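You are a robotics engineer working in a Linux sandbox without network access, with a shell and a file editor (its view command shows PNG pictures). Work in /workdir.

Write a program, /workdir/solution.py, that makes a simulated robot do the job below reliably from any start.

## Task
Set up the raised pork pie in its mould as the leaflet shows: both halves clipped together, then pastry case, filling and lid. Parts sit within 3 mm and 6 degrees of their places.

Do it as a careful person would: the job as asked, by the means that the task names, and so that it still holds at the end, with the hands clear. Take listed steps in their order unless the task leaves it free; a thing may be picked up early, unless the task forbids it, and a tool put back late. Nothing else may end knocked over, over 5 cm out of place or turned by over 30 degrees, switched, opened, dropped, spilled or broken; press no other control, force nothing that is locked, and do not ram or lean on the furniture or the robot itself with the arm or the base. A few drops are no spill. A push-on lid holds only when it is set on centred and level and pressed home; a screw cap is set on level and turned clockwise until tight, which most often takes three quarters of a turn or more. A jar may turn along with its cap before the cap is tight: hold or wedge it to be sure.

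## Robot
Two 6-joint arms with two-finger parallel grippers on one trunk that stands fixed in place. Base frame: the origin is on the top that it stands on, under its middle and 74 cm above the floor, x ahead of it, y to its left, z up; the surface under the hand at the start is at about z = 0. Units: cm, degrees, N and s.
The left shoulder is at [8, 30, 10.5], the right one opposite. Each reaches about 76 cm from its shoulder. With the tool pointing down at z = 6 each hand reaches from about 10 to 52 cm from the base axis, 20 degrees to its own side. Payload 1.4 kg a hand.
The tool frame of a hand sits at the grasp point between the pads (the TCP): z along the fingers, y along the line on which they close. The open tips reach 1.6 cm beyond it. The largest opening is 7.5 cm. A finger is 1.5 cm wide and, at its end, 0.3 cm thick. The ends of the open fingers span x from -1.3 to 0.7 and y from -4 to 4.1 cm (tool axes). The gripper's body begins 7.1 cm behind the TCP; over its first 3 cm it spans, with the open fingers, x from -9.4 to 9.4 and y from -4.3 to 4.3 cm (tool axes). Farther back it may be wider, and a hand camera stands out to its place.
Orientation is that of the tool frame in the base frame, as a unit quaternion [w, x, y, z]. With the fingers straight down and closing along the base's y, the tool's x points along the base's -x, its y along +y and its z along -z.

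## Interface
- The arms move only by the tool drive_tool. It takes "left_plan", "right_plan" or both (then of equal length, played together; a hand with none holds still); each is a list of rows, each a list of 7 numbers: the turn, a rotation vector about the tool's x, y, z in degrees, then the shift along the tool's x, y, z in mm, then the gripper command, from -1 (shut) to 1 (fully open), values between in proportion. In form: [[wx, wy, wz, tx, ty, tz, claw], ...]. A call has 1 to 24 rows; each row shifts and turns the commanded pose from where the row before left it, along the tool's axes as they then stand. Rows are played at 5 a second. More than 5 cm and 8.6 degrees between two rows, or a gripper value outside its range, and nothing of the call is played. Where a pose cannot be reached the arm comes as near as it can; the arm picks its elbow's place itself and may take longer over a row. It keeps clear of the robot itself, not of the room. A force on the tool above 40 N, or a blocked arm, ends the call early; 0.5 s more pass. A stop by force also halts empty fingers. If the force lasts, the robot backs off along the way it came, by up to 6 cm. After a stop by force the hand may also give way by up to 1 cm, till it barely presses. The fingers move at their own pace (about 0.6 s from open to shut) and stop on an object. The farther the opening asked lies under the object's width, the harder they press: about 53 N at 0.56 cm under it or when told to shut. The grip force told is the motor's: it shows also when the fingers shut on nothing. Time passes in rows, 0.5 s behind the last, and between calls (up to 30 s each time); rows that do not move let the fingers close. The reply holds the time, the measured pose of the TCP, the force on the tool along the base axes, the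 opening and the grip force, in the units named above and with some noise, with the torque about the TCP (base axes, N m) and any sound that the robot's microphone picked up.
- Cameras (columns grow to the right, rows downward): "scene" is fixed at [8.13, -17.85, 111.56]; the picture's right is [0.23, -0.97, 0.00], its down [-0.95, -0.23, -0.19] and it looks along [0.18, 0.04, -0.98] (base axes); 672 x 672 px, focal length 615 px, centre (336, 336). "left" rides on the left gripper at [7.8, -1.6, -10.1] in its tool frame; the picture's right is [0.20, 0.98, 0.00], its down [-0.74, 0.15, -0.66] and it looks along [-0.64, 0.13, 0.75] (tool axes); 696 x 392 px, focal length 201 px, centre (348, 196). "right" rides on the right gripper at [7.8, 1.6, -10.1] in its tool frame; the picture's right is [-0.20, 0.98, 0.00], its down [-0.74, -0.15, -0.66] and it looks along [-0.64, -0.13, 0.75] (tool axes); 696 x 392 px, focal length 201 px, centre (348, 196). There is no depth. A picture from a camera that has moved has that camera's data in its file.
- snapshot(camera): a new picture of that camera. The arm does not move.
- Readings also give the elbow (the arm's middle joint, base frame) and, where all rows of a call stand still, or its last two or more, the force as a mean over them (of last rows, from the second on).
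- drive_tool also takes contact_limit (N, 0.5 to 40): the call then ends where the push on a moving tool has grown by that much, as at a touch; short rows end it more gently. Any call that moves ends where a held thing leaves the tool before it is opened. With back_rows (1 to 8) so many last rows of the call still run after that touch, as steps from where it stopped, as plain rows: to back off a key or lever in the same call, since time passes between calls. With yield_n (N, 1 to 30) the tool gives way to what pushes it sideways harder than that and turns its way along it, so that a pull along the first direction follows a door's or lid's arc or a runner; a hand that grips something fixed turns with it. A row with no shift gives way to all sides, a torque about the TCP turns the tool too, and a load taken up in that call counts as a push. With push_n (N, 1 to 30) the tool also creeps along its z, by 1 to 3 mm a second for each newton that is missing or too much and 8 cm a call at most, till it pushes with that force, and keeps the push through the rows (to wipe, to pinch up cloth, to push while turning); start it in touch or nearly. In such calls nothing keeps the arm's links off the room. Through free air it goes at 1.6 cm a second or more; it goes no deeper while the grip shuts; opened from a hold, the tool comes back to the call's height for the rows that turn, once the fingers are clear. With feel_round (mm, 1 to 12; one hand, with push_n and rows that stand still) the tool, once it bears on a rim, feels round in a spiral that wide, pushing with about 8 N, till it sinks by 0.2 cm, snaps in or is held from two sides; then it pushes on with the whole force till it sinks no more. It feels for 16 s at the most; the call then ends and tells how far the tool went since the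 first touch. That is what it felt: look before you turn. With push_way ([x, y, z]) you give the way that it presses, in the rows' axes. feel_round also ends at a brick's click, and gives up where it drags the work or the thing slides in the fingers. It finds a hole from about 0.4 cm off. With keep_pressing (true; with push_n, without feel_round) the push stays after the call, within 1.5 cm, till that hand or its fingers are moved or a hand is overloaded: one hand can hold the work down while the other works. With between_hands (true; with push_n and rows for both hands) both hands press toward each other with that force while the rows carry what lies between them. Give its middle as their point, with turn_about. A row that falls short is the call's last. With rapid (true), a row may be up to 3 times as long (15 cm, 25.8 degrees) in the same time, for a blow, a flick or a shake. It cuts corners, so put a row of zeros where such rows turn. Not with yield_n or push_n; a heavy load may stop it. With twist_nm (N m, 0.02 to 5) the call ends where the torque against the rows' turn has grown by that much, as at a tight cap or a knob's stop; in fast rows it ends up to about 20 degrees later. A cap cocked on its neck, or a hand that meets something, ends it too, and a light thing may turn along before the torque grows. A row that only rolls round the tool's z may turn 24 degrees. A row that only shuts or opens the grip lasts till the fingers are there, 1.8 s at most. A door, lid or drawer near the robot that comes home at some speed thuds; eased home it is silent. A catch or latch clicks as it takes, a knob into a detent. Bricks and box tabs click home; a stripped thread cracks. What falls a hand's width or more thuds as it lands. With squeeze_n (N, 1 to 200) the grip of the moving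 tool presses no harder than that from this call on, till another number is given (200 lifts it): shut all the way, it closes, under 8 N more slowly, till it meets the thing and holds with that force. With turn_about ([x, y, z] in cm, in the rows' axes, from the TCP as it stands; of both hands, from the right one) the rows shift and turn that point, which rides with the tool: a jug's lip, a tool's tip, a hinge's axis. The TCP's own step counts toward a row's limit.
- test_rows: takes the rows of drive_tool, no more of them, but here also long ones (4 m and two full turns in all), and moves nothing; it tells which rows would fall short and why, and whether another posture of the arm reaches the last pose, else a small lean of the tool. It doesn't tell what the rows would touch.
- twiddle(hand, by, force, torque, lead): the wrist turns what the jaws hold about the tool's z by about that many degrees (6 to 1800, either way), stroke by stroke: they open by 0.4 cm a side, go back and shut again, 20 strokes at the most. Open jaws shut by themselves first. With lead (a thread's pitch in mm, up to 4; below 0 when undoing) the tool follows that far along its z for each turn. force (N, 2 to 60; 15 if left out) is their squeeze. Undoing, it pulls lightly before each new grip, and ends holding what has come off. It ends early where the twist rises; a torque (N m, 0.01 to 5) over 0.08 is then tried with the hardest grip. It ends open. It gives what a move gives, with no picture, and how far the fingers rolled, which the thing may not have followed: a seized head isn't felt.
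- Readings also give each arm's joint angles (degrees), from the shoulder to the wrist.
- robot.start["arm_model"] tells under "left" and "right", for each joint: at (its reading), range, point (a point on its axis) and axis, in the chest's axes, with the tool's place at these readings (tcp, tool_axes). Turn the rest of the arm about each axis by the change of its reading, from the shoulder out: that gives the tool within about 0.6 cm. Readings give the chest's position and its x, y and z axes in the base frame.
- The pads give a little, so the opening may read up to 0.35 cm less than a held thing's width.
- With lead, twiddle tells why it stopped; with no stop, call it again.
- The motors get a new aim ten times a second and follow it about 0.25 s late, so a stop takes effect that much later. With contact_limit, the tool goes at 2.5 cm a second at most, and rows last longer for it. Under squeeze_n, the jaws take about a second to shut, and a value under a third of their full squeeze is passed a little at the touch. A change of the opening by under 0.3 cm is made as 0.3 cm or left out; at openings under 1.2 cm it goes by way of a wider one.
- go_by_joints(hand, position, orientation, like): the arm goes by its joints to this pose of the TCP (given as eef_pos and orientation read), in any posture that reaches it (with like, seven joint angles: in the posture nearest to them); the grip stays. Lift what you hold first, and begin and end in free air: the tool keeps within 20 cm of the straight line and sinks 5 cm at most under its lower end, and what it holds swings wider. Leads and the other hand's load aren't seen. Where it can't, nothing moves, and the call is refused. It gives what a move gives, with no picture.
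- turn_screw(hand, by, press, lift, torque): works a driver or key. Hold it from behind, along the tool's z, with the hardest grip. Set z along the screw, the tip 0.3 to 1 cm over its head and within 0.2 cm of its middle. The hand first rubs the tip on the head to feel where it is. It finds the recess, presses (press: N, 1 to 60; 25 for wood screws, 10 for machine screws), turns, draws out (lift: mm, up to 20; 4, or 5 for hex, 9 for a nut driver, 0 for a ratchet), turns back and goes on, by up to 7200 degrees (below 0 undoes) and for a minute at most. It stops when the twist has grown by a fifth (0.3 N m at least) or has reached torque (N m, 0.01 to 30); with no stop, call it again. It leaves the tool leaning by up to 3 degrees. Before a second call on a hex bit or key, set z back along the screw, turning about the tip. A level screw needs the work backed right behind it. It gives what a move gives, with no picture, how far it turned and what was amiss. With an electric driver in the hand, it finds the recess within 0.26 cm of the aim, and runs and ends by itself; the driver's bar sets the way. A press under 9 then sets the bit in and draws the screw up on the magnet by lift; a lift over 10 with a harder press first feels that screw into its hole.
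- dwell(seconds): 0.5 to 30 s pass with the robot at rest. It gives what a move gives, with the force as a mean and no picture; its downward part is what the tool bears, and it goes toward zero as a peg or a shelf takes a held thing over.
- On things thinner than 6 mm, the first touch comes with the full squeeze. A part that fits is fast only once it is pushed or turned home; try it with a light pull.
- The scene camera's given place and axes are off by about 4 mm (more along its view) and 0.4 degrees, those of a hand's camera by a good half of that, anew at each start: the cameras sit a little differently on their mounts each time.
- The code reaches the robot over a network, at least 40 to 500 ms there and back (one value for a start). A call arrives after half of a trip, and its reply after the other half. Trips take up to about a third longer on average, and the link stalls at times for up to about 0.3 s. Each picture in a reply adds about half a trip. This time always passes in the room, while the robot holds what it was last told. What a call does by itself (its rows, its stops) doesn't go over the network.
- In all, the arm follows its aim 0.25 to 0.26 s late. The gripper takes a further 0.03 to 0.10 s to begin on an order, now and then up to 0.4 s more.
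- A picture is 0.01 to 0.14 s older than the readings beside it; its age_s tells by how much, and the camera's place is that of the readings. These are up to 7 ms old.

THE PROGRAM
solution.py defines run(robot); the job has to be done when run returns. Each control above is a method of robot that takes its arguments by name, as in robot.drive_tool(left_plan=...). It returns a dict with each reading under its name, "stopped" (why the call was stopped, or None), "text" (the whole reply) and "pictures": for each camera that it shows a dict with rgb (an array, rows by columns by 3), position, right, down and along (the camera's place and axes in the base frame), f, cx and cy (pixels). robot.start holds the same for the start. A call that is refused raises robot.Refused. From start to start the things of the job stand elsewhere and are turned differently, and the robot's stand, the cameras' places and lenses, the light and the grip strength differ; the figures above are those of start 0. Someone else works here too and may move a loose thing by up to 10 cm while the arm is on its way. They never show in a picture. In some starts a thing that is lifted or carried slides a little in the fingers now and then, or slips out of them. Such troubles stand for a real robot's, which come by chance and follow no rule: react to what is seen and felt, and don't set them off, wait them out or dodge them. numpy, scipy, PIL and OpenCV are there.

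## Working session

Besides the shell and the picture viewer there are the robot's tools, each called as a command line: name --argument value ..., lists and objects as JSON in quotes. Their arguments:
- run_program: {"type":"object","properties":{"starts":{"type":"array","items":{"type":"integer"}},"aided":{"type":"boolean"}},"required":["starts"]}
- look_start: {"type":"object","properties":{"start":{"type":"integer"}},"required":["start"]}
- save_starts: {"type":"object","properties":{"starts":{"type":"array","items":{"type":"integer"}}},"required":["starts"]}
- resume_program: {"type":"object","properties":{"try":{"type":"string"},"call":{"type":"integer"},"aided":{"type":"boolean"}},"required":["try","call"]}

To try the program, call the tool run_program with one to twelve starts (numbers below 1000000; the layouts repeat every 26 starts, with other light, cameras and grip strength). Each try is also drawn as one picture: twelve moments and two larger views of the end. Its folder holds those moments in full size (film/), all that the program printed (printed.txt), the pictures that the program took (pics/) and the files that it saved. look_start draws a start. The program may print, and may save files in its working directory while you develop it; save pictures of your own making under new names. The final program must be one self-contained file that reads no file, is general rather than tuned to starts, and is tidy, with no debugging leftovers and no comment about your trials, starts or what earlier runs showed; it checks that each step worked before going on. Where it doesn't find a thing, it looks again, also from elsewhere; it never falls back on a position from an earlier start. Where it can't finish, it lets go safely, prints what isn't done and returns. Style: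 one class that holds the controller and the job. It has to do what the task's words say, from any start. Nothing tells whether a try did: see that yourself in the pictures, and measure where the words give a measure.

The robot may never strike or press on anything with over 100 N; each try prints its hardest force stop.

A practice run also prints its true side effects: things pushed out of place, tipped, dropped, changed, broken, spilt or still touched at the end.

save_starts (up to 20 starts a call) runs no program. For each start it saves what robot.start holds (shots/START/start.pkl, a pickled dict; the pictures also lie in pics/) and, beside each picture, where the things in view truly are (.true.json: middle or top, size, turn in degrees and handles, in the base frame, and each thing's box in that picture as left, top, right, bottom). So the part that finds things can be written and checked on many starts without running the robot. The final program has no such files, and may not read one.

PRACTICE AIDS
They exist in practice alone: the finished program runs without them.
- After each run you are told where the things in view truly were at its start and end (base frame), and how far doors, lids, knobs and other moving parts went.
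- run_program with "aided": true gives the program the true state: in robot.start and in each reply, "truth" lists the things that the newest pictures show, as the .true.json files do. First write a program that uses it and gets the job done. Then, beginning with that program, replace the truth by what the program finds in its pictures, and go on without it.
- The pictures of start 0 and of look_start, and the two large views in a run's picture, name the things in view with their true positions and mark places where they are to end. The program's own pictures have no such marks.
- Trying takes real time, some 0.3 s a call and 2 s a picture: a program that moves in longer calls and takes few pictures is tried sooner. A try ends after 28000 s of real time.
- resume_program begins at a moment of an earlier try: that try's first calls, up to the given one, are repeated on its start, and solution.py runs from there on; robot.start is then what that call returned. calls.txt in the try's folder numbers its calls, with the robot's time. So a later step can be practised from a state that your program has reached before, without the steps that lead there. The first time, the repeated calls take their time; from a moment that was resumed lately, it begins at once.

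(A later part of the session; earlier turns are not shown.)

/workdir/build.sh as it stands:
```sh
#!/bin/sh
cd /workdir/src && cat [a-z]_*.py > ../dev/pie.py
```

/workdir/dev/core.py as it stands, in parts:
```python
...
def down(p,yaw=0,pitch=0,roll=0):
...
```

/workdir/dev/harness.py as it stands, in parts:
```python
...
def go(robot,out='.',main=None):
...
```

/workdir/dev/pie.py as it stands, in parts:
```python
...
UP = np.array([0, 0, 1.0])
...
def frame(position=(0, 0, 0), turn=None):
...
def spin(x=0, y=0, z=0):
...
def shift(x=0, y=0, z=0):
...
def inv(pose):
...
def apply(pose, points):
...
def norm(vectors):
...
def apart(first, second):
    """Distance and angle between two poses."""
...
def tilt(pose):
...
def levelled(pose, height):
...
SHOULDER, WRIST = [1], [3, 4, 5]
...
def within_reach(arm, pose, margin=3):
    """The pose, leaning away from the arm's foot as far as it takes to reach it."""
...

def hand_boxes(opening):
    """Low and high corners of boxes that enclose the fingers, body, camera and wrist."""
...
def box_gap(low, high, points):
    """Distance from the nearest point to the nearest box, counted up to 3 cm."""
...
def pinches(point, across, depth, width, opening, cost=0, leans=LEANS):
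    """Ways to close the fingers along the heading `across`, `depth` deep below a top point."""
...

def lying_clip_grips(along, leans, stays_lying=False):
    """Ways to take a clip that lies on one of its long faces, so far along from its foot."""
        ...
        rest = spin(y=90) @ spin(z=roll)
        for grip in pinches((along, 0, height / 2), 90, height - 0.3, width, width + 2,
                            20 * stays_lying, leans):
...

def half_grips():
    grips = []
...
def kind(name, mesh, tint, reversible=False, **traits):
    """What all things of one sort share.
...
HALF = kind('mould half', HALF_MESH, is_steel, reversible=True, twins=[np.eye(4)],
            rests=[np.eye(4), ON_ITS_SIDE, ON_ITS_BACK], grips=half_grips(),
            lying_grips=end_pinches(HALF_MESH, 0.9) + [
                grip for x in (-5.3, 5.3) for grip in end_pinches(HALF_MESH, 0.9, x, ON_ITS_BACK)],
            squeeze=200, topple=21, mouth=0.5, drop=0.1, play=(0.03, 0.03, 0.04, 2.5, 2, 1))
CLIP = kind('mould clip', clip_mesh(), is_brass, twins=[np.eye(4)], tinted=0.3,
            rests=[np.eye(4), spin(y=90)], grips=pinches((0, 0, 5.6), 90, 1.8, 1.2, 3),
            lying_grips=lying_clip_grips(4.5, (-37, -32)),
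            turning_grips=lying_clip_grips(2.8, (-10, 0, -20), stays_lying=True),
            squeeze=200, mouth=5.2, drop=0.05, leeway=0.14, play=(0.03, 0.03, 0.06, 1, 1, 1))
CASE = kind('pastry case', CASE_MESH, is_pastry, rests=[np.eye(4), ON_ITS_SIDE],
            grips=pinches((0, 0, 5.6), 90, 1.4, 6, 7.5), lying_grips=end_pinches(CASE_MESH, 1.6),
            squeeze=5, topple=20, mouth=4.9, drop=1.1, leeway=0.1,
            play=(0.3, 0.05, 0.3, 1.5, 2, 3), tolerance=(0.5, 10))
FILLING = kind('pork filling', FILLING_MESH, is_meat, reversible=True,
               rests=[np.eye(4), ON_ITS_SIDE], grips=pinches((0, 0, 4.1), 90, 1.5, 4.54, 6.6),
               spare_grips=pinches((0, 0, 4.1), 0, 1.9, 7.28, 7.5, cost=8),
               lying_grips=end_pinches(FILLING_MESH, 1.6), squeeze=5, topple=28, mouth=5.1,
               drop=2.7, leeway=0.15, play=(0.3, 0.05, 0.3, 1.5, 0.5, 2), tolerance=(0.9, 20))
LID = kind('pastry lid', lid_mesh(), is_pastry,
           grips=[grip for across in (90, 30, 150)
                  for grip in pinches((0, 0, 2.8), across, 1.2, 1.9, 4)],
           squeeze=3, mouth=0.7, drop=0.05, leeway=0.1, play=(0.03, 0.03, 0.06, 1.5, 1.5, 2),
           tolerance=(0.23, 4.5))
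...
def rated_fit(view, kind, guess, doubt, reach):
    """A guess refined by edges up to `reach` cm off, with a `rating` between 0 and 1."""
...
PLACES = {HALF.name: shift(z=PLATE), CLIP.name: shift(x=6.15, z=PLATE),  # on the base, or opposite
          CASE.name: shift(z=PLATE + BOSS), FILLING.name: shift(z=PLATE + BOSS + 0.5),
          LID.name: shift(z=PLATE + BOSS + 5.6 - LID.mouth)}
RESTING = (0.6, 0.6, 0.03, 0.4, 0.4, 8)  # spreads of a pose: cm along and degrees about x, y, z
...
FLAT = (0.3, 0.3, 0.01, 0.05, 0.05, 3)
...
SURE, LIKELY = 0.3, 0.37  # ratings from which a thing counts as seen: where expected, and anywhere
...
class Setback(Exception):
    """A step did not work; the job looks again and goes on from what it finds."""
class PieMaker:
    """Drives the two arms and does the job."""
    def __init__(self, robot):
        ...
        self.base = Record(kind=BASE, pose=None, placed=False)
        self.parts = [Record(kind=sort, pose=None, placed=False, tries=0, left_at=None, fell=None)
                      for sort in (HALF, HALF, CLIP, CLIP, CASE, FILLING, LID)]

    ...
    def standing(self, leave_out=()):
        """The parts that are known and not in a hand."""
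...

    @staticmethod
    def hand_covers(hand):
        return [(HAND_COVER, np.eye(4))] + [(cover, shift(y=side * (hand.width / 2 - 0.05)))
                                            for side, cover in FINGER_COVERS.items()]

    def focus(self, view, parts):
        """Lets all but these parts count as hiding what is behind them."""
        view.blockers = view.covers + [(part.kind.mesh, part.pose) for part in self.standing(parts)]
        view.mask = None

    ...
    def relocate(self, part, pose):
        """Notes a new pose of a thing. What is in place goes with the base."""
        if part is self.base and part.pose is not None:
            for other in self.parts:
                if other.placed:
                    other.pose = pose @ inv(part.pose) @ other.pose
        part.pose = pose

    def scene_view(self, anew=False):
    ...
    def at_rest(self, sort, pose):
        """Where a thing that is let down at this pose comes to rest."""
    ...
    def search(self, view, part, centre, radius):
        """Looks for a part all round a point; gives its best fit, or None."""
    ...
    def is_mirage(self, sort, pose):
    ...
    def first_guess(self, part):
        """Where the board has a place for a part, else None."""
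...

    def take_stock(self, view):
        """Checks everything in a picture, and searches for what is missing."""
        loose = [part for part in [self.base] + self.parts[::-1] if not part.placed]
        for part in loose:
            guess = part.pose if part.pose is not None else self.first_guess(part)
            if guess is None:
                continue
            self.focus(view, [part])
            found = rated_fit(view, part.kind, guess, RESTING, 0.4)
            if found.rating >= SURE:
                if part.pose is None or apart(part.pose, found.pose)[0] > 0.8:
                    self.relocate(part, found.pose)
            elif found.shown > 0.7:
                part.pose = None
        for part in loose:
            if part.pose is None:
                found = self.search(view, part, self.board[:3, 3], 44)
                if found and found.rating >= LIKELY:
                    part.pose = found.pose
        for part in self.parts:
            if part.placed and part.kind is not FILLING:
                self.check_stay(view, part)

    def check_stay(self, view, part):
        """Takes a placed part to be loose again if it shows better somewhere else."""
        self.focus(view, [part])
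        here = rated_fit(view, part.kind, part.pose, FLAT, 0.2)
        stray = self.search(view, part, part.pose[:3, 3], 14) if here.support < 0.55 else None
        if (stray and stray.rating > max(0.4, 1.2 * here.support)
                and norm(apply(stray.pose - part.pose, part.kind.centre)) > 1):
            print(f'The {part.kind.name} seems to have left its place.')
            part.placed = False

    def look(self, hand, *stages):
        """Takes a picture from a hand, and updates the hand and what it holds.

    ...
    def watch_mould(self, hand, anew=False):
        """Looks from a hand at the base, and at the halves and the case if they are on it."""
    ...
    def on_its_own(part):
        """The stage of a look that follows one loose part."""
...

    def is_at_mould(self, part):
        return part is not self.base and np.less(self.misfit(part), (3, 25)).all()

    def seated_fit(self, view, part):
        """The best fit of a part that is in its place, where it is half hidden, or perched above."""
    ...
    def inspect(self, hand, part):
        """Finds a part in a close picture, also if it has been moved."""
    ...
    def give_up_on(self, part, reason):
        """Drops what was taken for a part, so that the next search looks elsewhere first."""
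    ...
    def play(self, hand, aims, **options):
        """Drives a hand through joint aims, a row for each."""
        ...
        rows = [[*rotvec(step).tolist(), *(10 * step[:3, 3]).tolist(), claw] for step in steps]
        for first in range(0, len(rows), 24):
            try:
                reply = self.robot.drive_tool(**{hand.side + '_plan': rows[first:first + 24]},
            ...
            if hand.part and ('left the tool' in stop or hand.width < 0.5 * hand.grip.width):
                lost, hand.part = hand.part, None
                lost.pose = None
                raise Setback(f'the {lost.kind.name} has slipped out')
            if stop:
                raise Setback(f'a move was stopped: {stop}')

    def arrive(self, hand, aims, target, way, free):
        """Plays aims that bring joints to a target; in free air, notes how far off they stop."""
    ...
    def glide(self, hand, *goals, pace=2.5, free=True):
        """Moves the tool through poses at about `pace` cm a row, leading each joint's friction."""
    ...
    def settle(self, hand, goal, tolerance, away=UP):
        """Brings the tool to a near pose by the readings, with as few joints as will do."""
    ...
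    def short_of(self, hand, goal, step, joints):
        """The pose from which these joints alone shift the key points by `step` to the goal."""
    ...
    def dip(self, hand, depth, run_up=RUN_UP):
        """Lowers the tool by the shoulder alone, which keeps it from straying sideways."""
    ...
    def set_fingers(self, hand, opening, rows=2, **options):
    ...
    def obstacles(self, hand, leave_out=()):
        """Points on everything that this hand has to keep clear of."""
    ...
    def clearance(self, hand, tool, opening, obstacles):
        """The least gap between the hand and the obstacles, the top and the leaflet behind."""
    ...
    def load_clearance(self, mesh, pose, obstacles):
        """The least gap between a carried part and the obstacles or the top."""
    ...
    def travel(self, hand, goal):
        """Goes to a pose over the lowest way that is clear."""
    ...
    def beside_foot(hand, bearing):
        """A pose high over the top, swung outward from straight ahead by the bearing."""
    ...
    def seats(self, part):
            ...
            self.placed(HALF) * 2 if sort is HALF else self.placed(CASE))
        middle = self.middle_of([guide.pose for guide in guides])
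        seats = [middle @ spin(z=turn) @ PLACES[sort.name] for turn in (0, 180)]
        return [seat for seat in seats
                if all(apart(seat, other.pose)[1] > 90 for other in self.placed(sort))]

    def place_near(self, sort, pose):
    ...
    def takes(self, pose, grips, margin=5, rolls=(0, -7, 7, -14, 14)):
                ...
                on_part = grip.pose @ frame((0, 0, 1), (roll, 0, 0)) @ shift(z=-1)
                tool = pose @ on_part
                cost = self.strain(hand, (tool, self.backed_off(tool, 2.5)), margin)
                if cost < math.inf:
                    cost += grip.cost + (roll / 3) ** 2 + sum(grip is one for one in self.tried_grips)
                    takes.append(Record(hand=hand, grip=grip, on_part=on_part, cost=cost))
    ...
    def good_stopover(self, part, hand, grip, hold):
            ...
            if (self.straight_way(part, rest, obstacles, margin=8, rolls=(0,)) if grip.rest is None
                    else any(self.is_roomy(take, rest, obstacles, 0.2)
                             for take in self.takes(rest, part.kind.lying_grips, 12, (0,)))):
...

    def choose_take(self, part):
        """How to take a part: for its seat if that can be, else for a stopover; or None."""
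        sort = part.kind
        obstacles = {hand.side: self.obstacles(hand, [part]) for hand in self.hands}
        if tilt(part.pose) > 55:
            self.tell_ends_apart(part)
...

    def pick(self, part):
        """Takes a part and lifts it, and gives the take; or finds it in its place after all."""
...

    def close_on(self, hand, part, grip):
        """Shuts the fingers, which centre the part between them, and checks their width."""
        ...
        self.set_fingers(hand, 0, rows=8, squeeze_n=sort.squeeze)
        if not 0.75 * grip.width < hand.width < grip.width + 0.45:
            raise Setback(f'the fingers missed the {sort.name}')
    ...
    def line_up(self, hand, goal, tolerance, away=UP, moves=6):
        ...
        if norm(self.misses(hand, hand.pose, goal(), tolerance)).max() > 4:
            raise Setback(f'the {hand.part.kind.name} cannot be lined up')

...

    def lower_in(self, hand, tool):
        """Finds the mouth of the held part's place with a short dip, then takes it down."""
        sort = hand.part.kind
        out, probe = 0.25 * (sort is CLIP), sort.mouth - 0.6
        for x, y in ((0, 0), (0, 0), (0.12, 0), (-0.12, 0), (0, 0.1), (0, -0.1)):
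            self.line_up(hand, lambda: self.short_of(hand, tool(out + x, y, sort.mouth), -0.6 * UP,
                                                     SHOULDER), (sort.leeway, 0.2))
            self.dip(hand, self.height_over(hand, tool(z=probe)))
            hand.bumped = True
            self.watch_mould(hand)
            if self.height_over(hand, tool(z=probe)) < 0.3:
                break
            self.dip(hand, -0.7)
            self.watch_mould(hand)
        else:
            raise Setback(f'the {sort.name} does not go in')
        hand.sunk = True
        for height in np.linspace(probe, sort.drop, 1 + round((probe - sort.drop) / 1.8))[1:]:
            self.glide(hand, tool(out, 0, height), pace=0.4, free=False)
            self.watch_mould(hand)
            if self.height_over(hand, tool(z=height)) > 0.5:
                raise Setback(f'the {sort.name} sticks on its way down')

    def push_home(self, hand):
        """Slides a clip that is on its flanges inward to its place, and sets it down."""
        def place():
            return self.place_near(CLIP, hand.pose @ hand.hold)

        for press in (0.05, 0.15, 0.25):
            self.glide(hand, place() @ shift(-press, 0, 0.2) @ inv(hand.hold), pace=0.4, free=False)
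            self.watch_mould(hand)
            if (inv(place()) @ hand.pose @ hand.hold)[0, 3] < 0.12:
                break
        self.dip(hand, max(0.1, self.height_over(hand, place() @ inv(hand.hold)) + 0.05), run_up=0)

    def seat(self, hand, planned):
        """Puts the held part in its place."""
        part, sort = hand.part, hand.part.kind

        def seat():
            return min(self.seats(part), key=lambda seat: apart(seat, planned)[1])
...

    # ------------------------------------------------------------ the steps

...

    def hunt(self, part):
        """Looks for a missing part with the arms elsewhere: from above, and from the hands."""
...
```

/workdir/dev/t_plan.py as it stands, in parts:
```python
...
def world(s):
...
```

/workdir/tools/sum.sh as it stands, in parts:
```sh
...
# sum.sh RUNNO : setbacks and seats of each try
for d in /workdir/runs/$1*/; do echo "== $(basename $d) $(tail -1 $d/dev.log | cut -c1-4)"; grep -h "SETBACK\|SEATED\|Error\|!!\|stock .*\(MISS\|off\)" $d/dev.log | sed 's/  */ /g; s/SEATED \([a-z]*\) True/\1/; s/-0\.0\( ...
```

```bash
cd /workdir && for s in 3 5 10; do echo == $s; grep -n "take clip\|SEATED clip" runs/028_start$s/dev.log | sed 's/  */ /g' | cut -c1-150 | uniq -f2; done; SKIP="glide\|nudge\|stay" W=190 tools/log.sh 028_start3 120 175
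```

```text
== 3
82: 81 take clip right 3.3 [0.61 -0.00 5.38|15.7 -0.0 179.3] [ 45. 0. 116. 56. -7. -44.]
86: 85 take clip right 3.3 [0.61 -0.00 5.38|15.7 -0.0 179.3] [ 45. 0. 116. 56. -7. -41.]
118:116 SEATED clip True s0.60 0.09 1.1 [6.17 -0.09 0.30|0.1 -0.0 -1.0] TRUE hal(-0.1 0.15 0.0 -1/0) hal(0 0.05 0.0 -1/0) cli(0.05 -0.1 0.0 0/0)
124:120 take clip right 2.9 [-0.61 0.00 5.38|0.0 -10.0 0.0] [-23. -13. 128. 61. 9. 64.]
128:123 take clip right 2.9 [-0.61 0.00 5.38|0.0 -10.0 0.0] [-23. -13. 128. 61. 9. 67.]
163:158 SEATED clip True s0.54 0.13 0.5 [-6.28 -0.02 0.30|0.0 -0.0 179.5] TRUE hal(-0.1 -0.05 0.0 0/0) hal(0 -0.05 0.0 0/0) cli(0.05 -0.1 0.0 0/0) cli
== 5
75: 73 take clip right 3.8 [0.61 -0.00 5.38|15.7 -0.0 179.3] [ 24. -29. 138. 67. -9. -65.]
79: 77 take clip right 3.8 [0.61 -0.00 5.38|15.7 -0.0 179.3] [ 24. -29. 138. 67. -9. -64.]
109:108 SEATED clip True s0.58 0.05 0.2 [-6.20 -0.01 0.30|0.1 0.1 179.9] TRUE hal(0.1 -0.05 0.0 -1/0) hal(0 -0.05 0.0 0/0) cli(-0.05 0 0.0 0/0)
115:111 take clip right 2.4 [-0.61 0.00 5.38|0.0 -10.0 0.0] [-58. -5. 121. 55. 5. 30.]
119:113 take clip right 2.4 [-0.61 0.00 5.38|0.0 -10.0 0.0] [-58. -5. 121. 55. 5. 32.]
149:141 SEATED clip True s0.50 0.09 1.1 [6.09 -0.07 0.30|-0.0 -0.0 -1.1] TRUE hal(0 -0.05 0.0 -1/0) hal(0 -0.05 0.0 -1/0) cli(-0.05 0 0.0 0/0) cli(-0.
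== 10
75: 74 take clip right 3.7 [0.78 -0.00 5.30|0.0 0.0 180.0] [ 56. -6. 123. 63. -0. -32.]
79: 78 take clip right 3.7 [0.78 -0.00 5.30|0.0 0.0 180.0] [ 56. -5. 123. 63. -0. -33.]
112:112 SEATED clip True s0.40 0.10 2.3 [-6.19 -0.09 0.30|-0.1 -0.1 177.7] TRUE hal(-0.1 -0.05 0.0 1/0) hal(0 -0.05 0.0 1/0) cli(-0.05 -0.1 0.0 0/0)
118:115 take clip right 3.4 [-0.61 0.00 5.38|0.0 -10.0 0.0] [-38. -24. 135. 63. 8. 50.]
122:118 take clip right 3.4 [-0.61 0.00 5.38|0.0 -10.0 0.0] [-38. -24. 135. 63. 8. 52.]
155:149 SEATED clip True s0.33 0.09 1.0 [6.06 -0.02 0.30|0.0 0.0 -1.0] TRUE hal(0 -0.05 0.0 1/0) hal(0 -0.05 0.0 1/0) cli(-0.05 -0.1 0.0 0/0) cli(-0.0
120 stock clip off [ 1. -2. .] 2 (0, 0) case off [ 1. -3. -.] -1 (0, 0) filling off [ 2. -2. .] -53 (74, 25) lid off [ 1. -2. .] -0 (0, 0)
120 take clip right 2.9 [-.61 .00 5.38|0 -10 0] [-23. -13. 128. 61. 9. 64.]
123 r 1.69 .85
123 inspect clip .47 [13.11 -9.50 1.50|0 0 -.2] e(0 -.1 0 -0 0/0)
123 take clip right 2.9 [-.61 .00 5.38|0 -10 0] [-23. -13. 128. 61. 9. 67.]
125 r .25 .84 clip .47/1.0[13.09 -9.51 -1.1] e(0 -.1 0 -1 0/0)
127 r .14 .84 clip .47/1.0[13.00 -9.50 -.7] e(0 0 0 -1 0/0)
129 r .06 .83 clip .49/1.0[12.98 -9.49 -.5] e(0 0 0 -1 0/0)
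130 fingers 0 -> 1.14 60.5 N
132 r .08 .86 held .46 at [13.08 -9.47 3.05|.2 .3 -1.4] e(0 0 .1 0 0/0) Fz-.9 SLID[-.00 .00 .00|0 0 0]
136 r 1.67 .90 held .49 at [-4.33 -2.03 7.77|-2.8 3.0 179.5] e(0 0 0 -0 3/3) Fz-.3 SLID[.00 .00 -.00|0 0 0] base .75/.4[-.00 .05 0] base .75/.4[-.00 .05 0] half .57/.6[-.12 .20 .3] half .52/
138 r .14 .90 held .52 at [-6.20 .28 6.86|-.3 .7 179.2] e(0 -.1 .1 0 0/1) Fz-.6 SLID[-.00 .00 -.00|0 0 0] base .69/.4[.05 .08 .3] base .69/.4[.05 .08 .3] half .65/.5[-.14 .20 .2] half .49/.5
140 r .03 .91 held .55 at [-6.27 .02 5.77|.2 -.5 179.3] e(0 0 .1 -1 0/0) Fz-.5 SLID[-.00 .00 -.00|0 0 0] base .71/.4[.06 .08 .3] base .71/.4[.06 .08 .3] half .62/.5[-.16 .19 .1] half .45/.5[
144 r .04 .90 held .51 at [-6.57 .15 5.93|1.1 -1.6 177.6] e(0 -.1 0 -0 1/1) Fz-1.5 SLID[-.00 .00 -.00|0 0 0] base .72/.3[.06 .09 .4] base .72/.3[.06 .09 .4] half .68/.5[-.16 .17 .1] half .56
146 r .09 .90 held .54 at [-6.49 -.03 4.94|-.5 1.4 177.9] e(0 0 0 -0 1/1) Fz-.4 SLID[-.00 .00 -.00|0 0 0] base .68/.4[.08 .09 .3] base .68/.4[.08 .09 .3] half .64/.5[-.16 .14 .2] half .47/.5
148 r .04 .89 held .48 at [-6.40 -.07 3.23|-.4 1.6 179.0] e(0 -.1 0 0 1/0) Fz.2 SLID[-.00 .00 -.00|0 0 0] base .67/.3[.05 .10 .3] base .67/.3[.05 .10 .3] half .59/.5[-.14 .11 .6] half .49/.5
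150 r .06 .90 held .50 at [-6.41 -.13 1.72|-.1 .8 179.1] e(0 -.1 0 0 1/0) Fz.1 SLID[-.00 .00 -.00|0 0 0] base .77/.2[.09 .10 .3] base .77/.2[.09 .10 .3] half .60/.5[-.13 .09 .9] half .44/.5[
152 r .06 .89 held .57 at [-6.42 -.11 .39|.2 0 179.7] e(0 -.1 .1 -0 0/1) Fz0 SLID[.00 -.00 -.00|0 0 0] base .81/.2[.06 .07 0] base .81/.2[.06 .07 0] half .59/.5[-.11 .08 1.0] half .43/.5[-.0
154 r .09 .89 held .53 at [-6.20 -.10 .40|-.1 .3 179.3] e(0 -.1 .1 -1 0/0) Fz-.2 SLID[-.00 .00 .00|0 0 0] base .66/.2[.10 .10 .5] base .66/.2[.10 .10 .5] half .59/.5[-.11 .06 1.1] half .43/.
156 fingers 2.4 -> 2.44 .1 N
158 r .03 .90 base .72/.3[.05 .08 .3] e(.1 -.1 -.1 0 0/0)
158 inspect clip .64 [-6.22 .02 1.79|0 .2 179.8] e(0 .1 0 -0 0/0)
158 SEATED clip True s.54 .13 .5 [-6.28 -.02 .30|0 0 179.5] TRUE hal(-.1 -.05 0 0/0) hal(0 -.05 0 0/0) cli(.05 -.1 0 0/0) cli(-.05 0 0 0/0)
162 stock case off [ 1. -3. -.] -1 (0, 0) filling off [ 2. -2. .] -53 (74, 25) lid off [ 1. -2. .] -0 (0, 0)
162 take case right 3.4 [-.52 .00 5.78|0 -10 0] [ -9. 30. 78. 64. -4. -26.]
165 r 1.61 .82
165 inspect case .45 [10.91 11.12 1.50|0 0 103.4] e(.2 1.3 0 -6 0/0)
165 take case right 3.4 [-.52 .00 5.78|0 -10 0] [ -7. 30. 78. 63. -3. -20.]
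167 r .96 .87 case .50/1.0[11.28 11.15 107.1] e(.2 .9 0 -2 0/0)
169 r .28 .85 case .48/1.0[11.47 11.26 106.7] e(.4 .7 0 -2 0/0)
170 r .07 .84 case .47/1.0[11.54 11.27 106.3] e(.4 .7 0 -3 0/0)
171 fingers 0 -> 5.16 5.3 N
173 r .08 .81 held .60 at [11.52 10.87 3.08|-2.6 1.5 106.8] e(.1 .7 .1 -2 3/1) Fz-.3 SLID[.00 .00 -.00|0 0 0]
```

```bash
cd /workdir/dev && cat > /tmp/dl.py <<'E'
import sys;sys.path.insert(0,'/workdir/dev')
from t_plan import *
rng=np.random.default_rng(1)
s=int(sys.argv[1]);m=world(s)
for p in m.parts[:2]:p.pose=m.seats(p)[0];p.placed=True
p=m.parts[2]
for k in range(8):
    while True:
        P=m.at_rest(CLIP,m.board@frame((rng.uniform(-16,16),rng.uniform(-14,2),0),(0,0,rng.uniform(0,360)))@spin(y=90)@spin(z=90*rng.integers(4)))
        O=m.obstacles(m.hands[0],[p]);O=O[O[:,2]>1.7]
        if tilt(P)>80 and box_gap(CLIP.mesh.corners.min(0,keepdims=True),CLIP.mesh.corners.max(0,keepdims=True),apply(inv(P),O))>.3:break
    p.pose=P;obs={h.side:m.obstacles(h,[p]) for h in m.hands}
    print('clip',apply(inv(m.board),apply(P,CLIP.centre)).round(1),P[:3,2].round(1))
    for name,G in(('up',CLIP.lying_grips),('turn',CLIP.turning_grips)):
        T=m.takes(P,G,5)
        o=[]
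        for t in T[:8]:
            tool=P@t.on_part;c=min(m.clearance(t.hand,m.backed_off(tool,u),t.grip.opening,obs[t.hand.side]) for u in(0,2.5))
            t0=time.time();n=sum(1 for _ in itertools.islice(m.stopovers(p,t.hand,t.grip,inv(t.grip.pose)),20)) if c>.05 else -1
            g=m.good_stopover(p,t.hand,t.grip,inv(t.grip.pose)) is not None if n>0 else False
            o.append('%s tilt%d c%.2f n%d %s'%(t.hand.side[0],180-tilt(tool),c,n,'G' if g else '-'))
        print('  ',name,len(T),'|'.join(o))
E
OMP_NUM_THREADS=1 python3 /tmp/dl.py 3
```

```text
clip [-4.7 -9.8  2. ] [-0.9 -0.5  0. ]
   up 14 r tilt32 c0.17 n20 G|r tilt37 c-1.00 n-1 -|l tilt32 c-0.04 n-1 -|l tilt82 c-2.85 n-1 -|r tilt83 c-3.15 n-1 -|l tilt37 c-0.03 n-1 -|l tilt82 c-2.41 n-1 -|r tilt83 c-3.15 n-1 -
   turn 16 r tilt10 c0.19 n20 -|r tilt0 c0.20 n20 -|r tilt19 c0.18 n20 -|l tilt12 c-0.06 n-1 -|l tilt7 c-0.06 n-1 -|l tilt12 c-0.06 n-1 -|l tilt21 c-0.06 n-1 -|l tilt7 c-0.06 n-1 -
clip [  1.8 -11.6   2. ] [-1.  -0.2  0. ]
   up 10 r tilt32 c-1.00 n-1 -|r tilt37 c-1.00 n-1 -|r tilt90 c-3.90 n-1 -|l tilt90 c-4.10 n-1 -|l tilt82 c-3.10 n-1 -|l tilt82 c-2.85 n-1 -|l tilt82 c-2.85 n-1 -|r tilt83 c-2.85 n-1 -
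   turn 10 r tilt10 c0.19 n20 -|r tilt0 c0.20 n20 -|r tilt19 c-1.00 n-1 -|l tilt82 c-2.85 n-1 -|l tilt82 c-2.85 n-1 -|l tilt82 c-2.85 n-1 -|l tilt82 c-2.85 n-1 -|l tilt82 c-2.85 n-1 -
clip [ -9.4 -12.7   2.2] [-1. -0.  0.]
   up 10 r tilt32 c0.47 n20 G|l tilt32 c0.47 n20 G|r tilt37 c0.44 n20 G|l tilt37 c0.44 n20 G|l tilt82 c-2.85 n-1 -|r tilt76 c-1.97 n-1 -|l tilt76 c-1.97 n-1 -|l tilt34 c0.12 n0 -
   turn 18 r tilt10 c0.19 n20 -|r tilt0 c0.20 n20 -|r tilt19 c0.18 n20 -|l tilt10 c0.19 n20 -|l tilt19 c0.18 n20 -|l tilt0 c0.20 n20 -|r tilt90 c-4.10 n-1 -|l tilt0 c0.20 n20 -
clip [-4.2 -6.6  2.4] [-0.1 -1.   0. ]
   up 7 l tilt32 c0.17 n0 -|r tilt32 c0.17 n20 G|l tilt37 c0.17 n0 -|r tilt37 c0.00 n-1 -|l tilt90 c-3.60 n-1 -|l tilt90 c-3.60 n-1 -|r tilt82 c-2.65 n-1 -
   turn 11 r tilt10 c0.16 n20 -|r tilt0 c0.11 n20 -|r tilt19 c0.15 n20 -|l tilt90 c-3.60 n-1 -|l tilt90 c-3.60 n-1 -|l tilt19 c0.11 n20 -|l tilt89 c-3.60 n-1 -|l tilt89 c-3.60 n-1 -
clip [-13.7   1.2   2.2] [-0.1  1.   0. ]
   up 6 l tilt32 c0.17 n20 G|r tilt32 c0.00 n-1 -|l tilt37 c0.17 n20 G|r tilt37 c0.00 n-1 -|l tilt82 c-2.85 n-1 -|l tilt82 c-2.85 n-1 -
   turn 12 r tilt10 c0.19 n20 -|r tilt20 c0.00 n-1 -|r tilt0 c0.20 n20 -|l tilt20 c0.18 n20 -|l tilt10 c0.19 n20 -|l tilt89 c-3.90 n-1 -|l tilt89 c-3.90 n-1 -|l tilt82 c-2.85 n-1 -
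clip [ 10.5 -13.8   2. ] [-0.2  1.   0. ]
   up 7 r tilt90 c-3.40 n-1 -|r tilt32 c0.17 n20 G|l tilt90 c-4.75 n-1 -|l tilt90 c-4.54 n-1 -|r tilt90 c-3.40 n-1 -|l tilt90 c-4.20 n-1 -|r tilt37 c0.17 n20 G
   turn 9 r tilt10 c0.00 n-1 -|r tilt0 c0.00 n-1 -|r tilt0 c0.20 n20 -|r tilt19 c0.00 n-1 -|r tilt90 c-2.40 n-1 -|r tilt90 c-2.40 n-1 -|r tilt10 c0.19 n20 -|r tilt90 c-2.40 n-1 -
clip [-12.2  -6.    2.2] [-0.8 -0.6  0. ]
   up 14 r tilt32 c0.00 n-1 -|l tilt32 c0.00 n-1 -|r tilt37 c0.00 n-1 -|l tilt37 c0.00 n-1 -|l tilt32 c-0.04 n-1 -|l tilt82 c-2.85 n-1 -|l tilt82 c-2.85 n-1 -|r tilt82 c-3.15 n-1 -
   turn 16 r tilt10 c0.19 n20 -|r tilt19 c0.18 n20 -|r tilt0 c0.20 n20 -|l tilt10 c0.19 n20 -|l tilt0 c0.20 n20 -|l tilt19 c0.18 n20 -|l tilt10 c0.19 n20 -|l tilt0 c0.20 n20 -
clip [  4.5 -12.3   2.4] [-0.8 -0.5  0. ]
   up 9 l tilt90 c-2.20 n-1 -|r tilt32 c-1.00 n-1 -|r tilt90 c-2.20 n-1 -|l tilt90 c-2.20 n-1 -|r tilt90 c-2.20 n-1 -|r tilt37 c-1.00 n-1 -|l tilt90 c-3.70 n-1 -|l tilt90 c-3.70 n-1 -
   turn 12 r tilt10 c-1.00 n-1 -|r tilt0 c0.20 n20 -|r tilt19 c-1.00 n-1 -|l tilt89 c-3.20 n-1 -|l tilt90 c-3.60 n-1 -|l tilt90 c-3.60 n-1 -|l tilt90 c-3.60 n-1 -|r tilt89 c-3.20 n-1 -
```

```bash
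cd /workdir && cp -r src /tmp/src_ctx8 && cat tools/ed.py && PYTHONPATH=tools python3 - <<'E'
from ed import *
# ---- moving
sub(E,'''        for first in range(0, len(rows), 24):
            try:''','''        for first in range(0, len(rows), 24):
            try:''')
sub(E,'''                lost, hand.part = hand.part, None
                lost.pose = None
                raise Setback(f'the {lost.kind.name} has slipped out')
            if stop:
''','''                lost = self.leave_hand(hand)
                lost.pose, lost.dropped = None, True
                raise Setback(f'the {lost.kind.name} has slipped out')
            if 'left the tool' in stop:
                self.play(hand, aims[norm(aims - hand.aim).argmin():], **options)
                return
            if stop:
''')
sub(E,'''    def arrive(self''','''    @staticmethod
    def leave_hand(hand):
        """Notes that the held part has left the fingers here, and gives it."""
        part, hand.part = hand.part, None
        part.pose = part.left_at = hand.pose @ hand.hold
        part.fell = None
        return part

    def arrive(self''')
# ---- shapes
sub(B,'''def hand_boxes(opening):''','''FINGERTIPS = np.array([(-0.6, 0, 1.6), (0.45, 0, 1.6)])


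def hand_boxes(opening):''')
# ---- seeing
sub(D,'''        self.parts = [Record(kind=sort, pose=None, placed=False, tries=0, left_at=None, fell=None)
''','''        self.parts = [Record(kind=sort, pose=None, placed=False, tries=0, doubts=0, dropped=False,
                             left_at=None, fell=None)
''')
sub(D,'''        """Notes a new pose of a thing. What is in place goes with the base."""
        if part is self.base and part.pose is not None:
            for other in self.parts:
                if other.placed:
                    other.pose = pose @ inv(part.pose) @ other.pose
''','''        """Notes a new pose of a thing. What is on the base goes with it."""
        if part is self.base and part.pose is not None:
            for other in self.standing([part]):
                if other.placed or self.is_down(other):
                    other.pose = pose @ inv(part.pose) @ other.pose
''')
between(D,'    def take_stock(self, view):','    def look(self, hand','''    def take_stock(self, view):
        """Checks everything in a picture, and searches for what is missing."""
        loose = [part for part in [self.base] + self.to_do()[::-1]
                 if not self.is_down(part) and not any(part is hand.part for hand in self.hands)]
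        missing = []
        for part in loose:
            guess = part.pose if part.pose is not None else self.first_guess(part)
            self.focus(view, [part])
            found = guess is not None and rated_fit(view, part.kind, guess, RESTING, 0.4)
            if found and found.rating >= SURE:
                if part.pose is None or apart(part.pose, found.pose)[0] > 0.8:
                    self.relocate(part, found.pose)
            elif part.pose is None or found.shown > 0.7:
                missing.append(part)
                if part is not self.base:
                    part.pose = None
        for part in missing:
            found = self.search(view, part, self.board[:3, 3], 44)
            if found and found.rating >= LIKELY:
                self.relocate(part, found.pose)
        for part in self.parts:
            if part.placed and part.kind is not FILLING and part.doubts < 2:
                self.check_stay(view, part)

    def check_stay(self, view, part):
        """Has a placed part looked at again if it shows better somewhere else."""
        self.focus(view, [part])
        here = rated_fit(view, part.kind, part.pose, FLAT, 0.2)
        stray = self.search(view, part, part.pose[:3, 3], 14) if here.support < 0.55 else None
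        if (stray and stray.rating > max(0.4, 1.2 * here.support)
                and norm(apply(stray.pose - part.pose, part.kind.centre)) > 1):
            print(f'The {part.kind.name} seems to have left its place.')
            part.placed, part.doubts = False, part.doubts + 1

''')
sub(D,'''    def is_at_mould(self, part):
        return part is not self.base and np.less(self.misfit(part), (3, 25)).all()
''','''    def is_near_place(self, part, limits):
        return (part is not self.base and part.pose is not None and self.base.pose is not None
                and np.less(self.misfit(part), limits).all())

    def is_at_mould(self, part):
        return self.is_near_place(part, (6, 45) if part.kind in (CASE, FILLING, LID) else (3, 25))

    def is_down(self, part):
        """Whether a part has gone into its place, even if it is a little off."""
        return self.is_near_place(part, (0.7, 10))
''')
# ---- planning
sub(F,'''        middle = self.middle_of([guide.pose for guide in guides])
        seats = [middle @ spin(z=turn) @ PLACES[sort.name] for turn in (0, 180)]
        return [seat for seat in seats
                if all(apart(seat, other.pose)[1] > 90 for other in self.placed(sort))]
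''','''        middle = self.middle_of([guide.pose for guide in guides or [self.base]])
        seats = [middle @ spin(z=turn) @ PLACES[sort.name] for turn in (0, 180)]
        rivals = [other for other in self.standing([part])
                  if other.kind is sort and self.is_at_mould(other)]
        return [seat for seat in seats if all(apart(seat, other.pose)[1] > 90 for other in rivals)]
''')
sub(F,'''                tool = pose @ on_part
                cost = self''','''                tool = pose @ on_part
                if tool[2, 2] > -0.4:
                    break
                cost = self''')
sub(F,'''any(self.is_roomy(take, rest, obstacles, 0.2)''','''any(self.is_roomy(take, rest, obstacles, 0.1)''')
sub(F,'''    def choose_take(self, part):
        """How to take a part: for its seat if that can be, else for a stopover; or None."""
        sort = part.kind
        obstacles = {hand.side: self.obstacles(hand, [part]) for hand in self.hands}
        if tilt''','''    def truing_take(self, part, obstacles):
        """The take at a part's place whose fingers best push it there as they shut; or None."""
        place = self.place_near(part.kind, part.pose)
        error = apply(part.pose - place, part.kind.centre)
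        takes = [take for take in self.takes(place, part.kind.grips, rolls=(0,))
                 if self.is_roomy(take, place, obstacles, 0.1)]
        return min(takes, default=None, key=lambda take: take.cost + 30 * norm(
            np.cross(error, (place @ take.on_part)[:3, 1])))

    def choose_take(self, part):
        """How to take a part: for its seat if that can be, else for a stopover; or None."""
        sort = part.kind
        obstacles = {hand.side: self.obstacles(hand, [part]) for hand in self.hands}
        if self.is_down(part):
            return self.truing_take(part, obstacles)
        if tilt''')
E
cd dev && ../build.sh; OMP_NUM_THREADS=1 python3 t_lying.py 3 7
```

```text
def sub(f,a,b,n=1):
    s=open(f).read();assert s.count(a)>=1,(f,a);open(f,'w').write(s.replace(a,b) if n==0 else s.replace(a,b,n))
def between(f,a,b,new):
    s=open(f).read();i=s.index(a);j=s.index(b,i) if b else len(s);open(f,'w').write(s[:i]+new+s[j:])
A,B,C,D,E,F,G=['/workdir/src/'+n+'.py' for n in 'a_geometry b_shapes c_vision d_see e_move f_plan g_job'.split()];H='/workdir/dev/harness.py'
3 1s rtrtrtrt rtrtrtrt FAIL[-6. -6.  2.] lurS FAIL[ 14. -15.   1.]
7 2s ltltltlt rtrtrtrt rtrtrtrt lulS FAIL[-12.  -8.   2.]
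```

```bash
cd /workdir && PYTHONPATH=tools python3 - <<'E'
from ed import *
between(G,'    def pick(self, part):','    def close_on(','''    def approach(self, part):
        """Brings a hand over a part, and gives the take; or finds the part in place after all."""
        take = self.choose_take(part)
        for _ in range(4):
            hand, hover = self.lookout(part, take)
            self.park(self.other(hand))
            hand.opening = 7.5
            self.travel(hand, hover)
            self.inspect(hand, part)
            take = None if self.is_seated(part) else self.choose_take(part)
            if not take and self.is_down(part):
                part.placed = True
            if part.placed:
                return None
            if not take:
                self.give_up_on(part, 'cannot be reached')
            gap, angle = apart(hover, self.lookout(part, take)[1])
            if take.hand is hand and gap < 3.5 and angle < 35:
                hand.opening = take.grip.opening
                self.tried_grips.append(take.grip)
                return take
        raise Setback(f'the {part.kind.name} keeps moving')

    def pick(self, part, take):
        """Takes a part and lifts it."""
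        hand = take.hand
        for height in (3, 0):
            goal = within_reach(hand.arm, self.backed_off(part.pose @ take.on_part, height), 0)
            self.glide(hand, goal, pace=1.2)
            before = part.pose
            self.look(hand, self.on_its_own(part))
            if part.support < SURE or apart(before, part.pose)[0] > 1:
                raise Setback(f'the {part.kind.name} is not where it was')
        self.settle(hand, part.pose @ take.on_part, (0.2, 0.2))
        self.look(hand, self.on_its_own(part))
        self.close_on(hand, part, take.grip)
        self.glide(hand, within_reach(hand.arm, self.backed_off(hand.pose, 3), 0), pace=0.8)
        self.look(hand)

''')
sub(G,'0.75 * grip.width < hand.width','0.68 * grip.width < hand.width')
sub(G,'''        part = hand.part
        part.pose = part.left_at = hand.pose @ hand.hold
        part.fell = None
        hand.part, opening = None, min(max(hand.width, hand.grip.width) + extra, 7.5)
''','''        self.leave_hand(hand)
        opening = min(max(hand.width, hand.grip.width) + extra, 7.5)
''')
sub(G,'''            raise Setback(f'the {hand.part.kind.name} cannot be lined up')''','''            raise Setback('the hand cannot be lined up')''')
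between(G,'    def lower_in(self','    # ------------------------------------------------------------ the steps','''    def lower_in(self, hand, tool):
        """Finds the mouth of the held part's place with a short dip, then takes it down."""
        sort = hand.part.kind
        out, probe = 0.25 * (sort is CLIP), sort.mouth - 0.6
        for x, y in ((0, 0), (0, 0), (0.12, 0), (-0.12, 0), (0, 0.1), (0, -0.1)):
            self.line_up(hand, lambda: self.short_of(hand, tool(out + x, y, sort.mouth), -0.6 * UP,
                                                     SHOULDER), (sort.leeway, 0.2))
            self.dip(hand, self.height_over(hand, tool(z=probe)))
            hand.bumped = True
            self.watch_mould(hand)
            if self.height_over(hand, tool(z=probe)) < 0.3:
                break
            self.dip(hand, -0.7)
            self.watch_mould(hand)
        else:
            raise Setback(f'the {sort.name} does not go in')
        hand.sunk, drop = True, self.drop_of(hand)
        for height in np.linspace(probe, drop, 1 + max(1, round((probe - drop) / 1.8)))[1:]:
            self.glide(hand, tool(out, 0, height), pace=0.4, free=False)
            self.watch_mould(hand)
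            if self.height_over(hand, tool(z=height)) > 0.5:
                raise Setback(f'the {sort.name} sticks on its way down')

    @staticmethod
    def drop_of(hand):
        """How high over its place the held part is let go: the fingers stay out of any rim."""
        sort = hand.part.kind
        if sort not in (CASE, FILLING):
            return sort.drop
        return sort.mouth + 0.4 - apply(inv(hand.hold), FINGERTIPS)[:, 2].min()

    def held_place(self, hand, x=0.0, z=0.0):
        """The tool's pose with the held part so far from the leaflet's place for it."""
        place = self.place_near(hand.part.kind, hand.pose @ hand.hold)
        return place @ shift(x, 0, z) @ inv(hand.hold)

    def push_home(self, hand):
        """Slides a clip that is on its flanges inward to its place, and sets it down."""
        for press in (0, 0.1, 0.2):
            if (inv(self.held_place(hand) @ hand.hold) @ hand.pose @ hand.hold)[0, 3] < 0.12:
                break
            self.glide(hand, self.held_place(hand, -press, 0.2), pace=0.4, free=False)
            self.watch_mould(hand)
        self.dip(hand, max(0.1, self.height_over(hand, self.held_place(hand)) + 0.05), run_up=0)

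    def poise(self, hand):
        """Holds the case or the filling right over its place, to let it down the last bit."""
        def goal():
            return self.held_place(hand, z=self.drop_of(hand))

        self.line_up(hand, goal, (0.12, 0.2), moves=3)
        if self.height_over(hand, goal()) < -0.25:
            self.dip(hand, self.height_over(hand, goal()))

    def seat(self, hand, planned):
        """Carries the held part to its place."""
        part, sort = hand.part, hand.part.kind

        def tool(x=0.0, y=0.0, z=0.0):
            seat = min(self.seats(part), key=lambda seat: apart(seat, planned)[1])
            return seat @ shift(x, y, z) @ inv(hand.hold)

        def above():
            pose = tool(y=1.1, z=6.4) if sort is HALF else tool(z=sort.mouth + 1.5)
            return within_reach(hand.arm, pose)

        self.travel(hand, above())
        self.watch_mould(hand, anew=True)
        if self.base.support < SURE:
            self.survey()
            self.travel(hand, above())
            self.watch_mould(hand, anew=True)
        self.line_up(hand, above, (0.4, 0.5) if sort is HALF else (1, 1))
        if sort is HALF:
            self.slide_in(hand, tool)
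        else:
            self.lower_in(hand, tool)
        if sort in (CASE, FILLING):
            self.poise(hand)

    def true_up(self, part, take):
        """Shuts the fingers just where a part belongs, which pushes it there from close by."""
        hand = take.hand

        def goal():
            return self.place_near(part.kind, part.pose) @ take.on_part

        for height in (3, 0):
            self.glide(hand, within_reach(hand.arm, self.backed_off(goal(), height), 0), pace=1)
            self.watch_mould(hand)
        self.line_up(hand, goal, (0.1, 0.25))
        self.close_on(hand, part, take.grip)
        hand.sunk = True
        self.watch_mould(hand)

    def leave_in_place(self, hand):
        """Lets go of a part that is in its place, and checks it and the parts before it."""
        part, sort = hand.part, hand.part.kind
        if sort is CLIP:
            self.push_home(hand)
        self.let_go(hand)
        if sort is LID:  # its soft chimney may have sat nearer to one finger; both now centre it
            for opening in (hand.grip.width + 0.05, hand.opening):
                self.set_fingers(hand, opening, rows=5)
        part.pose = levelled(part.pose, self.place_near(sort, part.pose)[2, 3])
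        self.glide(hand, within_reach(hand.arm, self.backed_off(hand.pose, 4), 0), pace=1)
        view = self.inspect(hand, part)
        for other in self.placed(HALF) + self.placed(CLIP):
            self.check_unmoved(view, other)
        if not self.is_seated(part):
            print('The {} is {:.1f} cm and {:.0f} degrees off its place.'.format(
                sort.name, *self.misfit(part)))
            part.doubts += 1

    def check_unmoved(self, view, part):
        """Has a placed part looked at again if it seems to have been pushed away."""
        self.focus(view, [part])
        found = self.seated_fit(view, part)
        if found.support > 0.35 and found.shown > 0.3:
            part.pose = found.pose
            if not self.is_near_place(part, (0.35 + 0.1 * part.doubts, 6)):
                part.placed, part.doubts = False, part.doubts + 1

    def is_seated(self, part):
        """Counts a part as placed if it is near enough; each correction makes it more lenient."""
        leniency = 1 + 0.25 * max(0, part.doubts - 1)
        if self.is_near_place(part, leniency * np.array(part.kind.tolerance)):
            part.placed, self.tried_grips = True, []
        return part.placed

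''')
between(G,'    def hunt(self, part):',None,'''    def hunches(self, part):
        """Where to look first for a missing part: where it left the hand, and at the mould."""
        poses = [] if part is self.base else self.seats(part)
        if part is not self.base and part.left_at is not None:
            fallen = self.at_rest(part.kind, levelled(part.left_at, 0))
            poses.insert(len(poses) * (norm((fallen - self.base.pose)[:2, 3]) < 5), fallen)
        return [pose for pose in poses if not self.is_mirage(part.kind, pose)]

    def hunt(self, part):
        """Looks for a missing part with the arms elsewhere: from above, and from the hands."""
        for hand, bearing in itertools.product(self.hands, (0, -50, 50)):
            self.park(self.other(hand))
            self.travel(hand, within_reach(hand.arm, shift(z=4) @ self.beside_foot(hand, bearing)))
            self.take_stock(self.scene_view())
            if part.pose is None:
                found = self.search(self.look(hand), part, hand.pose[:3, 3], 25)
                part.pose = found.pose if found and found.rating >= 0.4 else None
            if part.pose is not None:
                return
        self.mirages.clear()
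        raise Setback(f'the {part.kind.name} is not in sight')

    def to_do(self):
        return [part for part in self.parts if not part.placed]

    def next_part(self):
        """The first part that is not in place, or its twin while that one gives trouble."""
        twins = [part for part in self.to_do() if part.kind is self.to_do()[0].kind]
        return min(twins, key=lambda part: part.tries // 4)

    def empty_hands(self):
        for hand in self.hands:
            if hand.part:
                self.put_aside(hand)

    def step(self):
        """Takes the next part to its place, or to where it can be taken there from."""
        self.empty_hands()
        self.survey()
        if not self.to_do():
            return
        part = self.next_part()
        if self.base.pose is None:
            self.hunt(self.base)
        if part.pose is None:
            part.pose = next(iter(self.hunches(part)), None)
        if part.pose is None:
            self.hunt(part)
        take = self.approach(part)
        if take and self.is_down(part):
            self.true_up(part, take)
            self.leave_in_place(take.hand)
        elif take:
            self.pick(part, take)
            if take.seat is not None:
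                self.fit_in(take)

    def fit_in(self, take):
        """Seats the held part. A mishap may shift halves that are not yet held by the case."""
        try:
            self.seat(take.hand, take.seat)
        except Setback:
            for half in [] if self.placed(CASE) else self.placed(HALF):
                half.placed = False
            raise
        self.leave_in_place(take.hand)

    def back_off(self):
        """Lifts the hands clear after a setback."""
        for hand in self.hands:
            if not hand.part and hand.opening == 0:
                self.set_fingers(hand, hand.width + 1.2)
            if hand.pose[2, 3] < 14:
                way = UP if abs(hand.pose[2, 1]) > 0.6 else self.way_out(hand.pose)
                lifted = frame((6 if hand.part else 4) * way) @ hand.pose
                self.glide(hand, within_reach(hand.arm, lifted, 0), pace=0.8)
            hand.sunk = False

    def set_down(self):
        """Lowers what is still held straight down, as far as there is room, and lets it go."""
        for hand in self.hands:
            if hand.part:
                obstacles, goal = self.obstacles(hand), hand.pose
                while min(self.load_clearance(hand.mesh, goal @ hand.hold, obstacles),
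                          self.clearance(hand, goal, hand.width + 1.2, obstacles)) > 0.4:
                    goal = shift(z=-0.2) @ goal
                self.glide(hand, within_reach(hand.arm, goal, 0), pace=0.8)
                self.let_go(hand)
        self.back_off()

    def attempt(self, action):
        """Does something; after a setback, backs off and gives False."""
        try:
            action()
            return True
        except Setback as setback:
            print(f'Setback: {setback}.')
            if action != self.back_off:
                self.attempt(self.back_off)
            return False

    def insist(self, action):
        return any(self.attempt(action) for _ in range(3))

    def run(self):
        self.insist(self.get_bearings)
        while self.board is not None and self.to_do() and self.next_part().tries < 12:
            self.next_part().tries += 1
            self.attempt(self.step)
            if not self.to_do():
                self.insist(self.survey)
        if self.board is not None and self.to_do():
            if not self.insist(self.empty_hands):
                self.insist(self.set_down)
            self.insist(self.survey)
        left = ', '.join(part.kind.name for part in self.to_do())
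        print(f'Not in place: {left}.' if left else 'The pie is set up.')


def run(robot):
    PieMaker(robot).run()
''')
sub(B,"height - 0.3, width, width + 2,","height - 0.4, width, width + 1.6,")
sub(B,"turning_grips=lying_clip_grips(2.8, (-10, 0, -20), stays_lying=True),","""turning_grips=[grip for along in (2.8, 1.4, 4.2)
                           for grip in lying_clip_grips(along, (-10, 5, -25), stays_lying=True)],""")
E
cd dev && ../build.sh; OMP_NUM_THREADS=1 python3 t_lying.py 3 7 1 2 11 12
```

```text
3 1s rurS rtlurS rurS lurS FAIL[ 14. -15.   1.]
7 2s rulS rurS rtrtrtlt lulS ltltltlt
1 4s rtltltlt ltltltlt rtltltlt lulS ltltltlt
2 1s FAIL[ -5. -15.   2.] rtlurS rtlurS lurS lurS
11 5s rtltltlt rtlurS rtltltlt rtltltlt rtlulS
12 2s rtltltlt lulS rtlurS rurS lurS
```

```bash
cd /workdir/dev && cat > /tmp/dl2.py <<'E'
import sys;sys.path.insert(0,'/workdir/dev')
from t_plan import *
for s in map(int,sys.argv[1:]):
  m=world(s)
  for p in m.parts[:2]:p.pose=m.seats(p)[0];p.placed=True
  p=m.parts[2]
  for h in m.hands:
    o=[]
    for g in CLIP.lying_grips[:8]:
        n=sum(1 for _ in itertools.islice(m.stopovers(p,h,g,inv(g.pose)),30))
        o.append('%d%s'%(n,'G' if m.good_stopover(p,h,g,inv(g.pose)) is not None else ''))
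    print(s,h.side,o)
for g in CLIP.lying_grips[:8]:print(g.pose[:3,3],'x',g.pose[:3,0],'z',g.pose[:3,2])
E
OMP_NUM_THREADS=1 python3 /tmp/dl2.py 7 1 11 3 2
```

```text
7 right ['0', '30G', '0', '15G', '0', '30G', '0', '21G']
7 left ['0', '30G', '0', '30G', '0', '30G', '0', '30G']
1 right ['0', '30G', '0', '15G', '0', '30G', '0', '17G']
1 left ['0', '30G', '0', '30G', '0', '30G', '0', '30G']
11 right ['0', '30G', '0', '11G', '0', '30G', '0', '11G']
11 left ['0', '30G', '0', '20G', '0', '30G', '0', '23G']
3 right ['0', '30G', '0', '30G', '0', '30G', '0', '23G']
3 left ['0', '30G', '0', '30G', '0', '30G', '0', '24G']
2 right ['0', '30G', '0', '14G', '0', '30G', '0', '13G']
2 left ['0', '30G', '0', '17G', '0', '30G', '0', '18G']
[-1.14  0.    3.98] x [ 0.6  0.  -0.8] z [0.8 0.  0.6]
[-1.14 -0.    5.02] x [ 0.6 -0.   0.8] z [ 0.8  0.  -0.6]
[-1.17  0.    3.98] x [ 0.53  0.   -0.85] z [0.85 0.   0.53]
[-1.17 -0.    5.02] x [ 0.53 -0.    0.85] z [ 0.85  0.   -0.53]
[-0.    1.34  3.84] x [ 0.  -0.6 -0.8] z [ 0.  -0.8  0.6]
[-0.    1.34  5.16] x [-0.  -0.6  0.8] z [ 0.  -0.8 -0.6]
[-0.    1.37  3.88] x [ 0.   -0.53 -0.85] z [ 0.   -0.85  0.53]
[-0.    1.37  5.12] x [-0.   -0.53  0.85] z [ 0.   -0.85 -0.53]
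```

```bash
cd /workdir && PYTHONPATH=tools python3 - <<'E'
from ed import *
between(B,'def lying_clip_grips(','def half_grips():','''def clip_sides(along, leans, stays_lying):
    """Ways to take a clip, so far along from its foot, as it lies on one of its long faces."""
    grips = []
    for roll, width, height in [(0, 1.2, 1.6), (90, 1.6, 1.2), (180, 1.2, 1.6), (270, 1.6, 1.2)]:
        rest = spin(y=90) @ spin(z=roll)
        for grip in pinches((along, 0, height / 2), 90, height - 0.4, width, width + 1.6,
                            20 * stays_lying, leans):
            grip.pose, grip.rest = inv(rest) @ grip.pose, rest if stays_lying else None
            grips.append(grip)
    return grips


''')
between(B,"            lying_grips=lying_clip_grips(4.5","            squeeze=200, mouth=5.2",'''            lying_grips=[grip for grip in clip_sides(4.5, (-37, -32), False) if grip.pose[2, 2] < 0],
            turning_grips=(clip_sides(2.8, (-10, 5, -25), True) + clip_sides(1.1, (-37, -10), True)
                           + clip_sides(4.5, (-10,), True)),
''')
sub(B,"rests=[np.eye(4), spin(y=90)], grips=pinches((0, 0, 5.6), 90, 1.8, 1.2, 3),","rests=[np.eye(4), spin(y=90)], grips=pinches((0, 0, 5.6), 90, 1.8, 1.2, 3),")
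E
cd dev && ../build.sh; OMP_NUM_THREADS=1 python3 t_lying.py 3 7 1 2 11 12 4 5 6 9 15 17
```

```text
3 1s rurS rtlurS rurS lurS FAIL[ 14. -15.   1.]
7 1s rulS rurS rtrulS lulS rtrulS
1 1s rtlulS ltlulS rtlulS lulS ltlulS
2 0s FAIL[ -5. -15.   2.] rtlurS rtlurS lurS lurS
11 1s rtlurS rtlurS rtlurS rtlurS rtlulS
12 1s rtlurS lulS rtlurS rurS lurS
4 1s rtlurS rurS rtlurS lurS lurS
5 1s rtlurS rtlurS rtlurS rtlurS rtlurS
6 1s ltlulS ltlulS ltlulS rurS ltlulS
9 1s lulS ltlulS rtlulS rtlulS lulS
15 1s ltlulS ltlulS rtlulS rtlulS ltlulS
17 1s lulS rtrulS lulS rurS ltlulS
```

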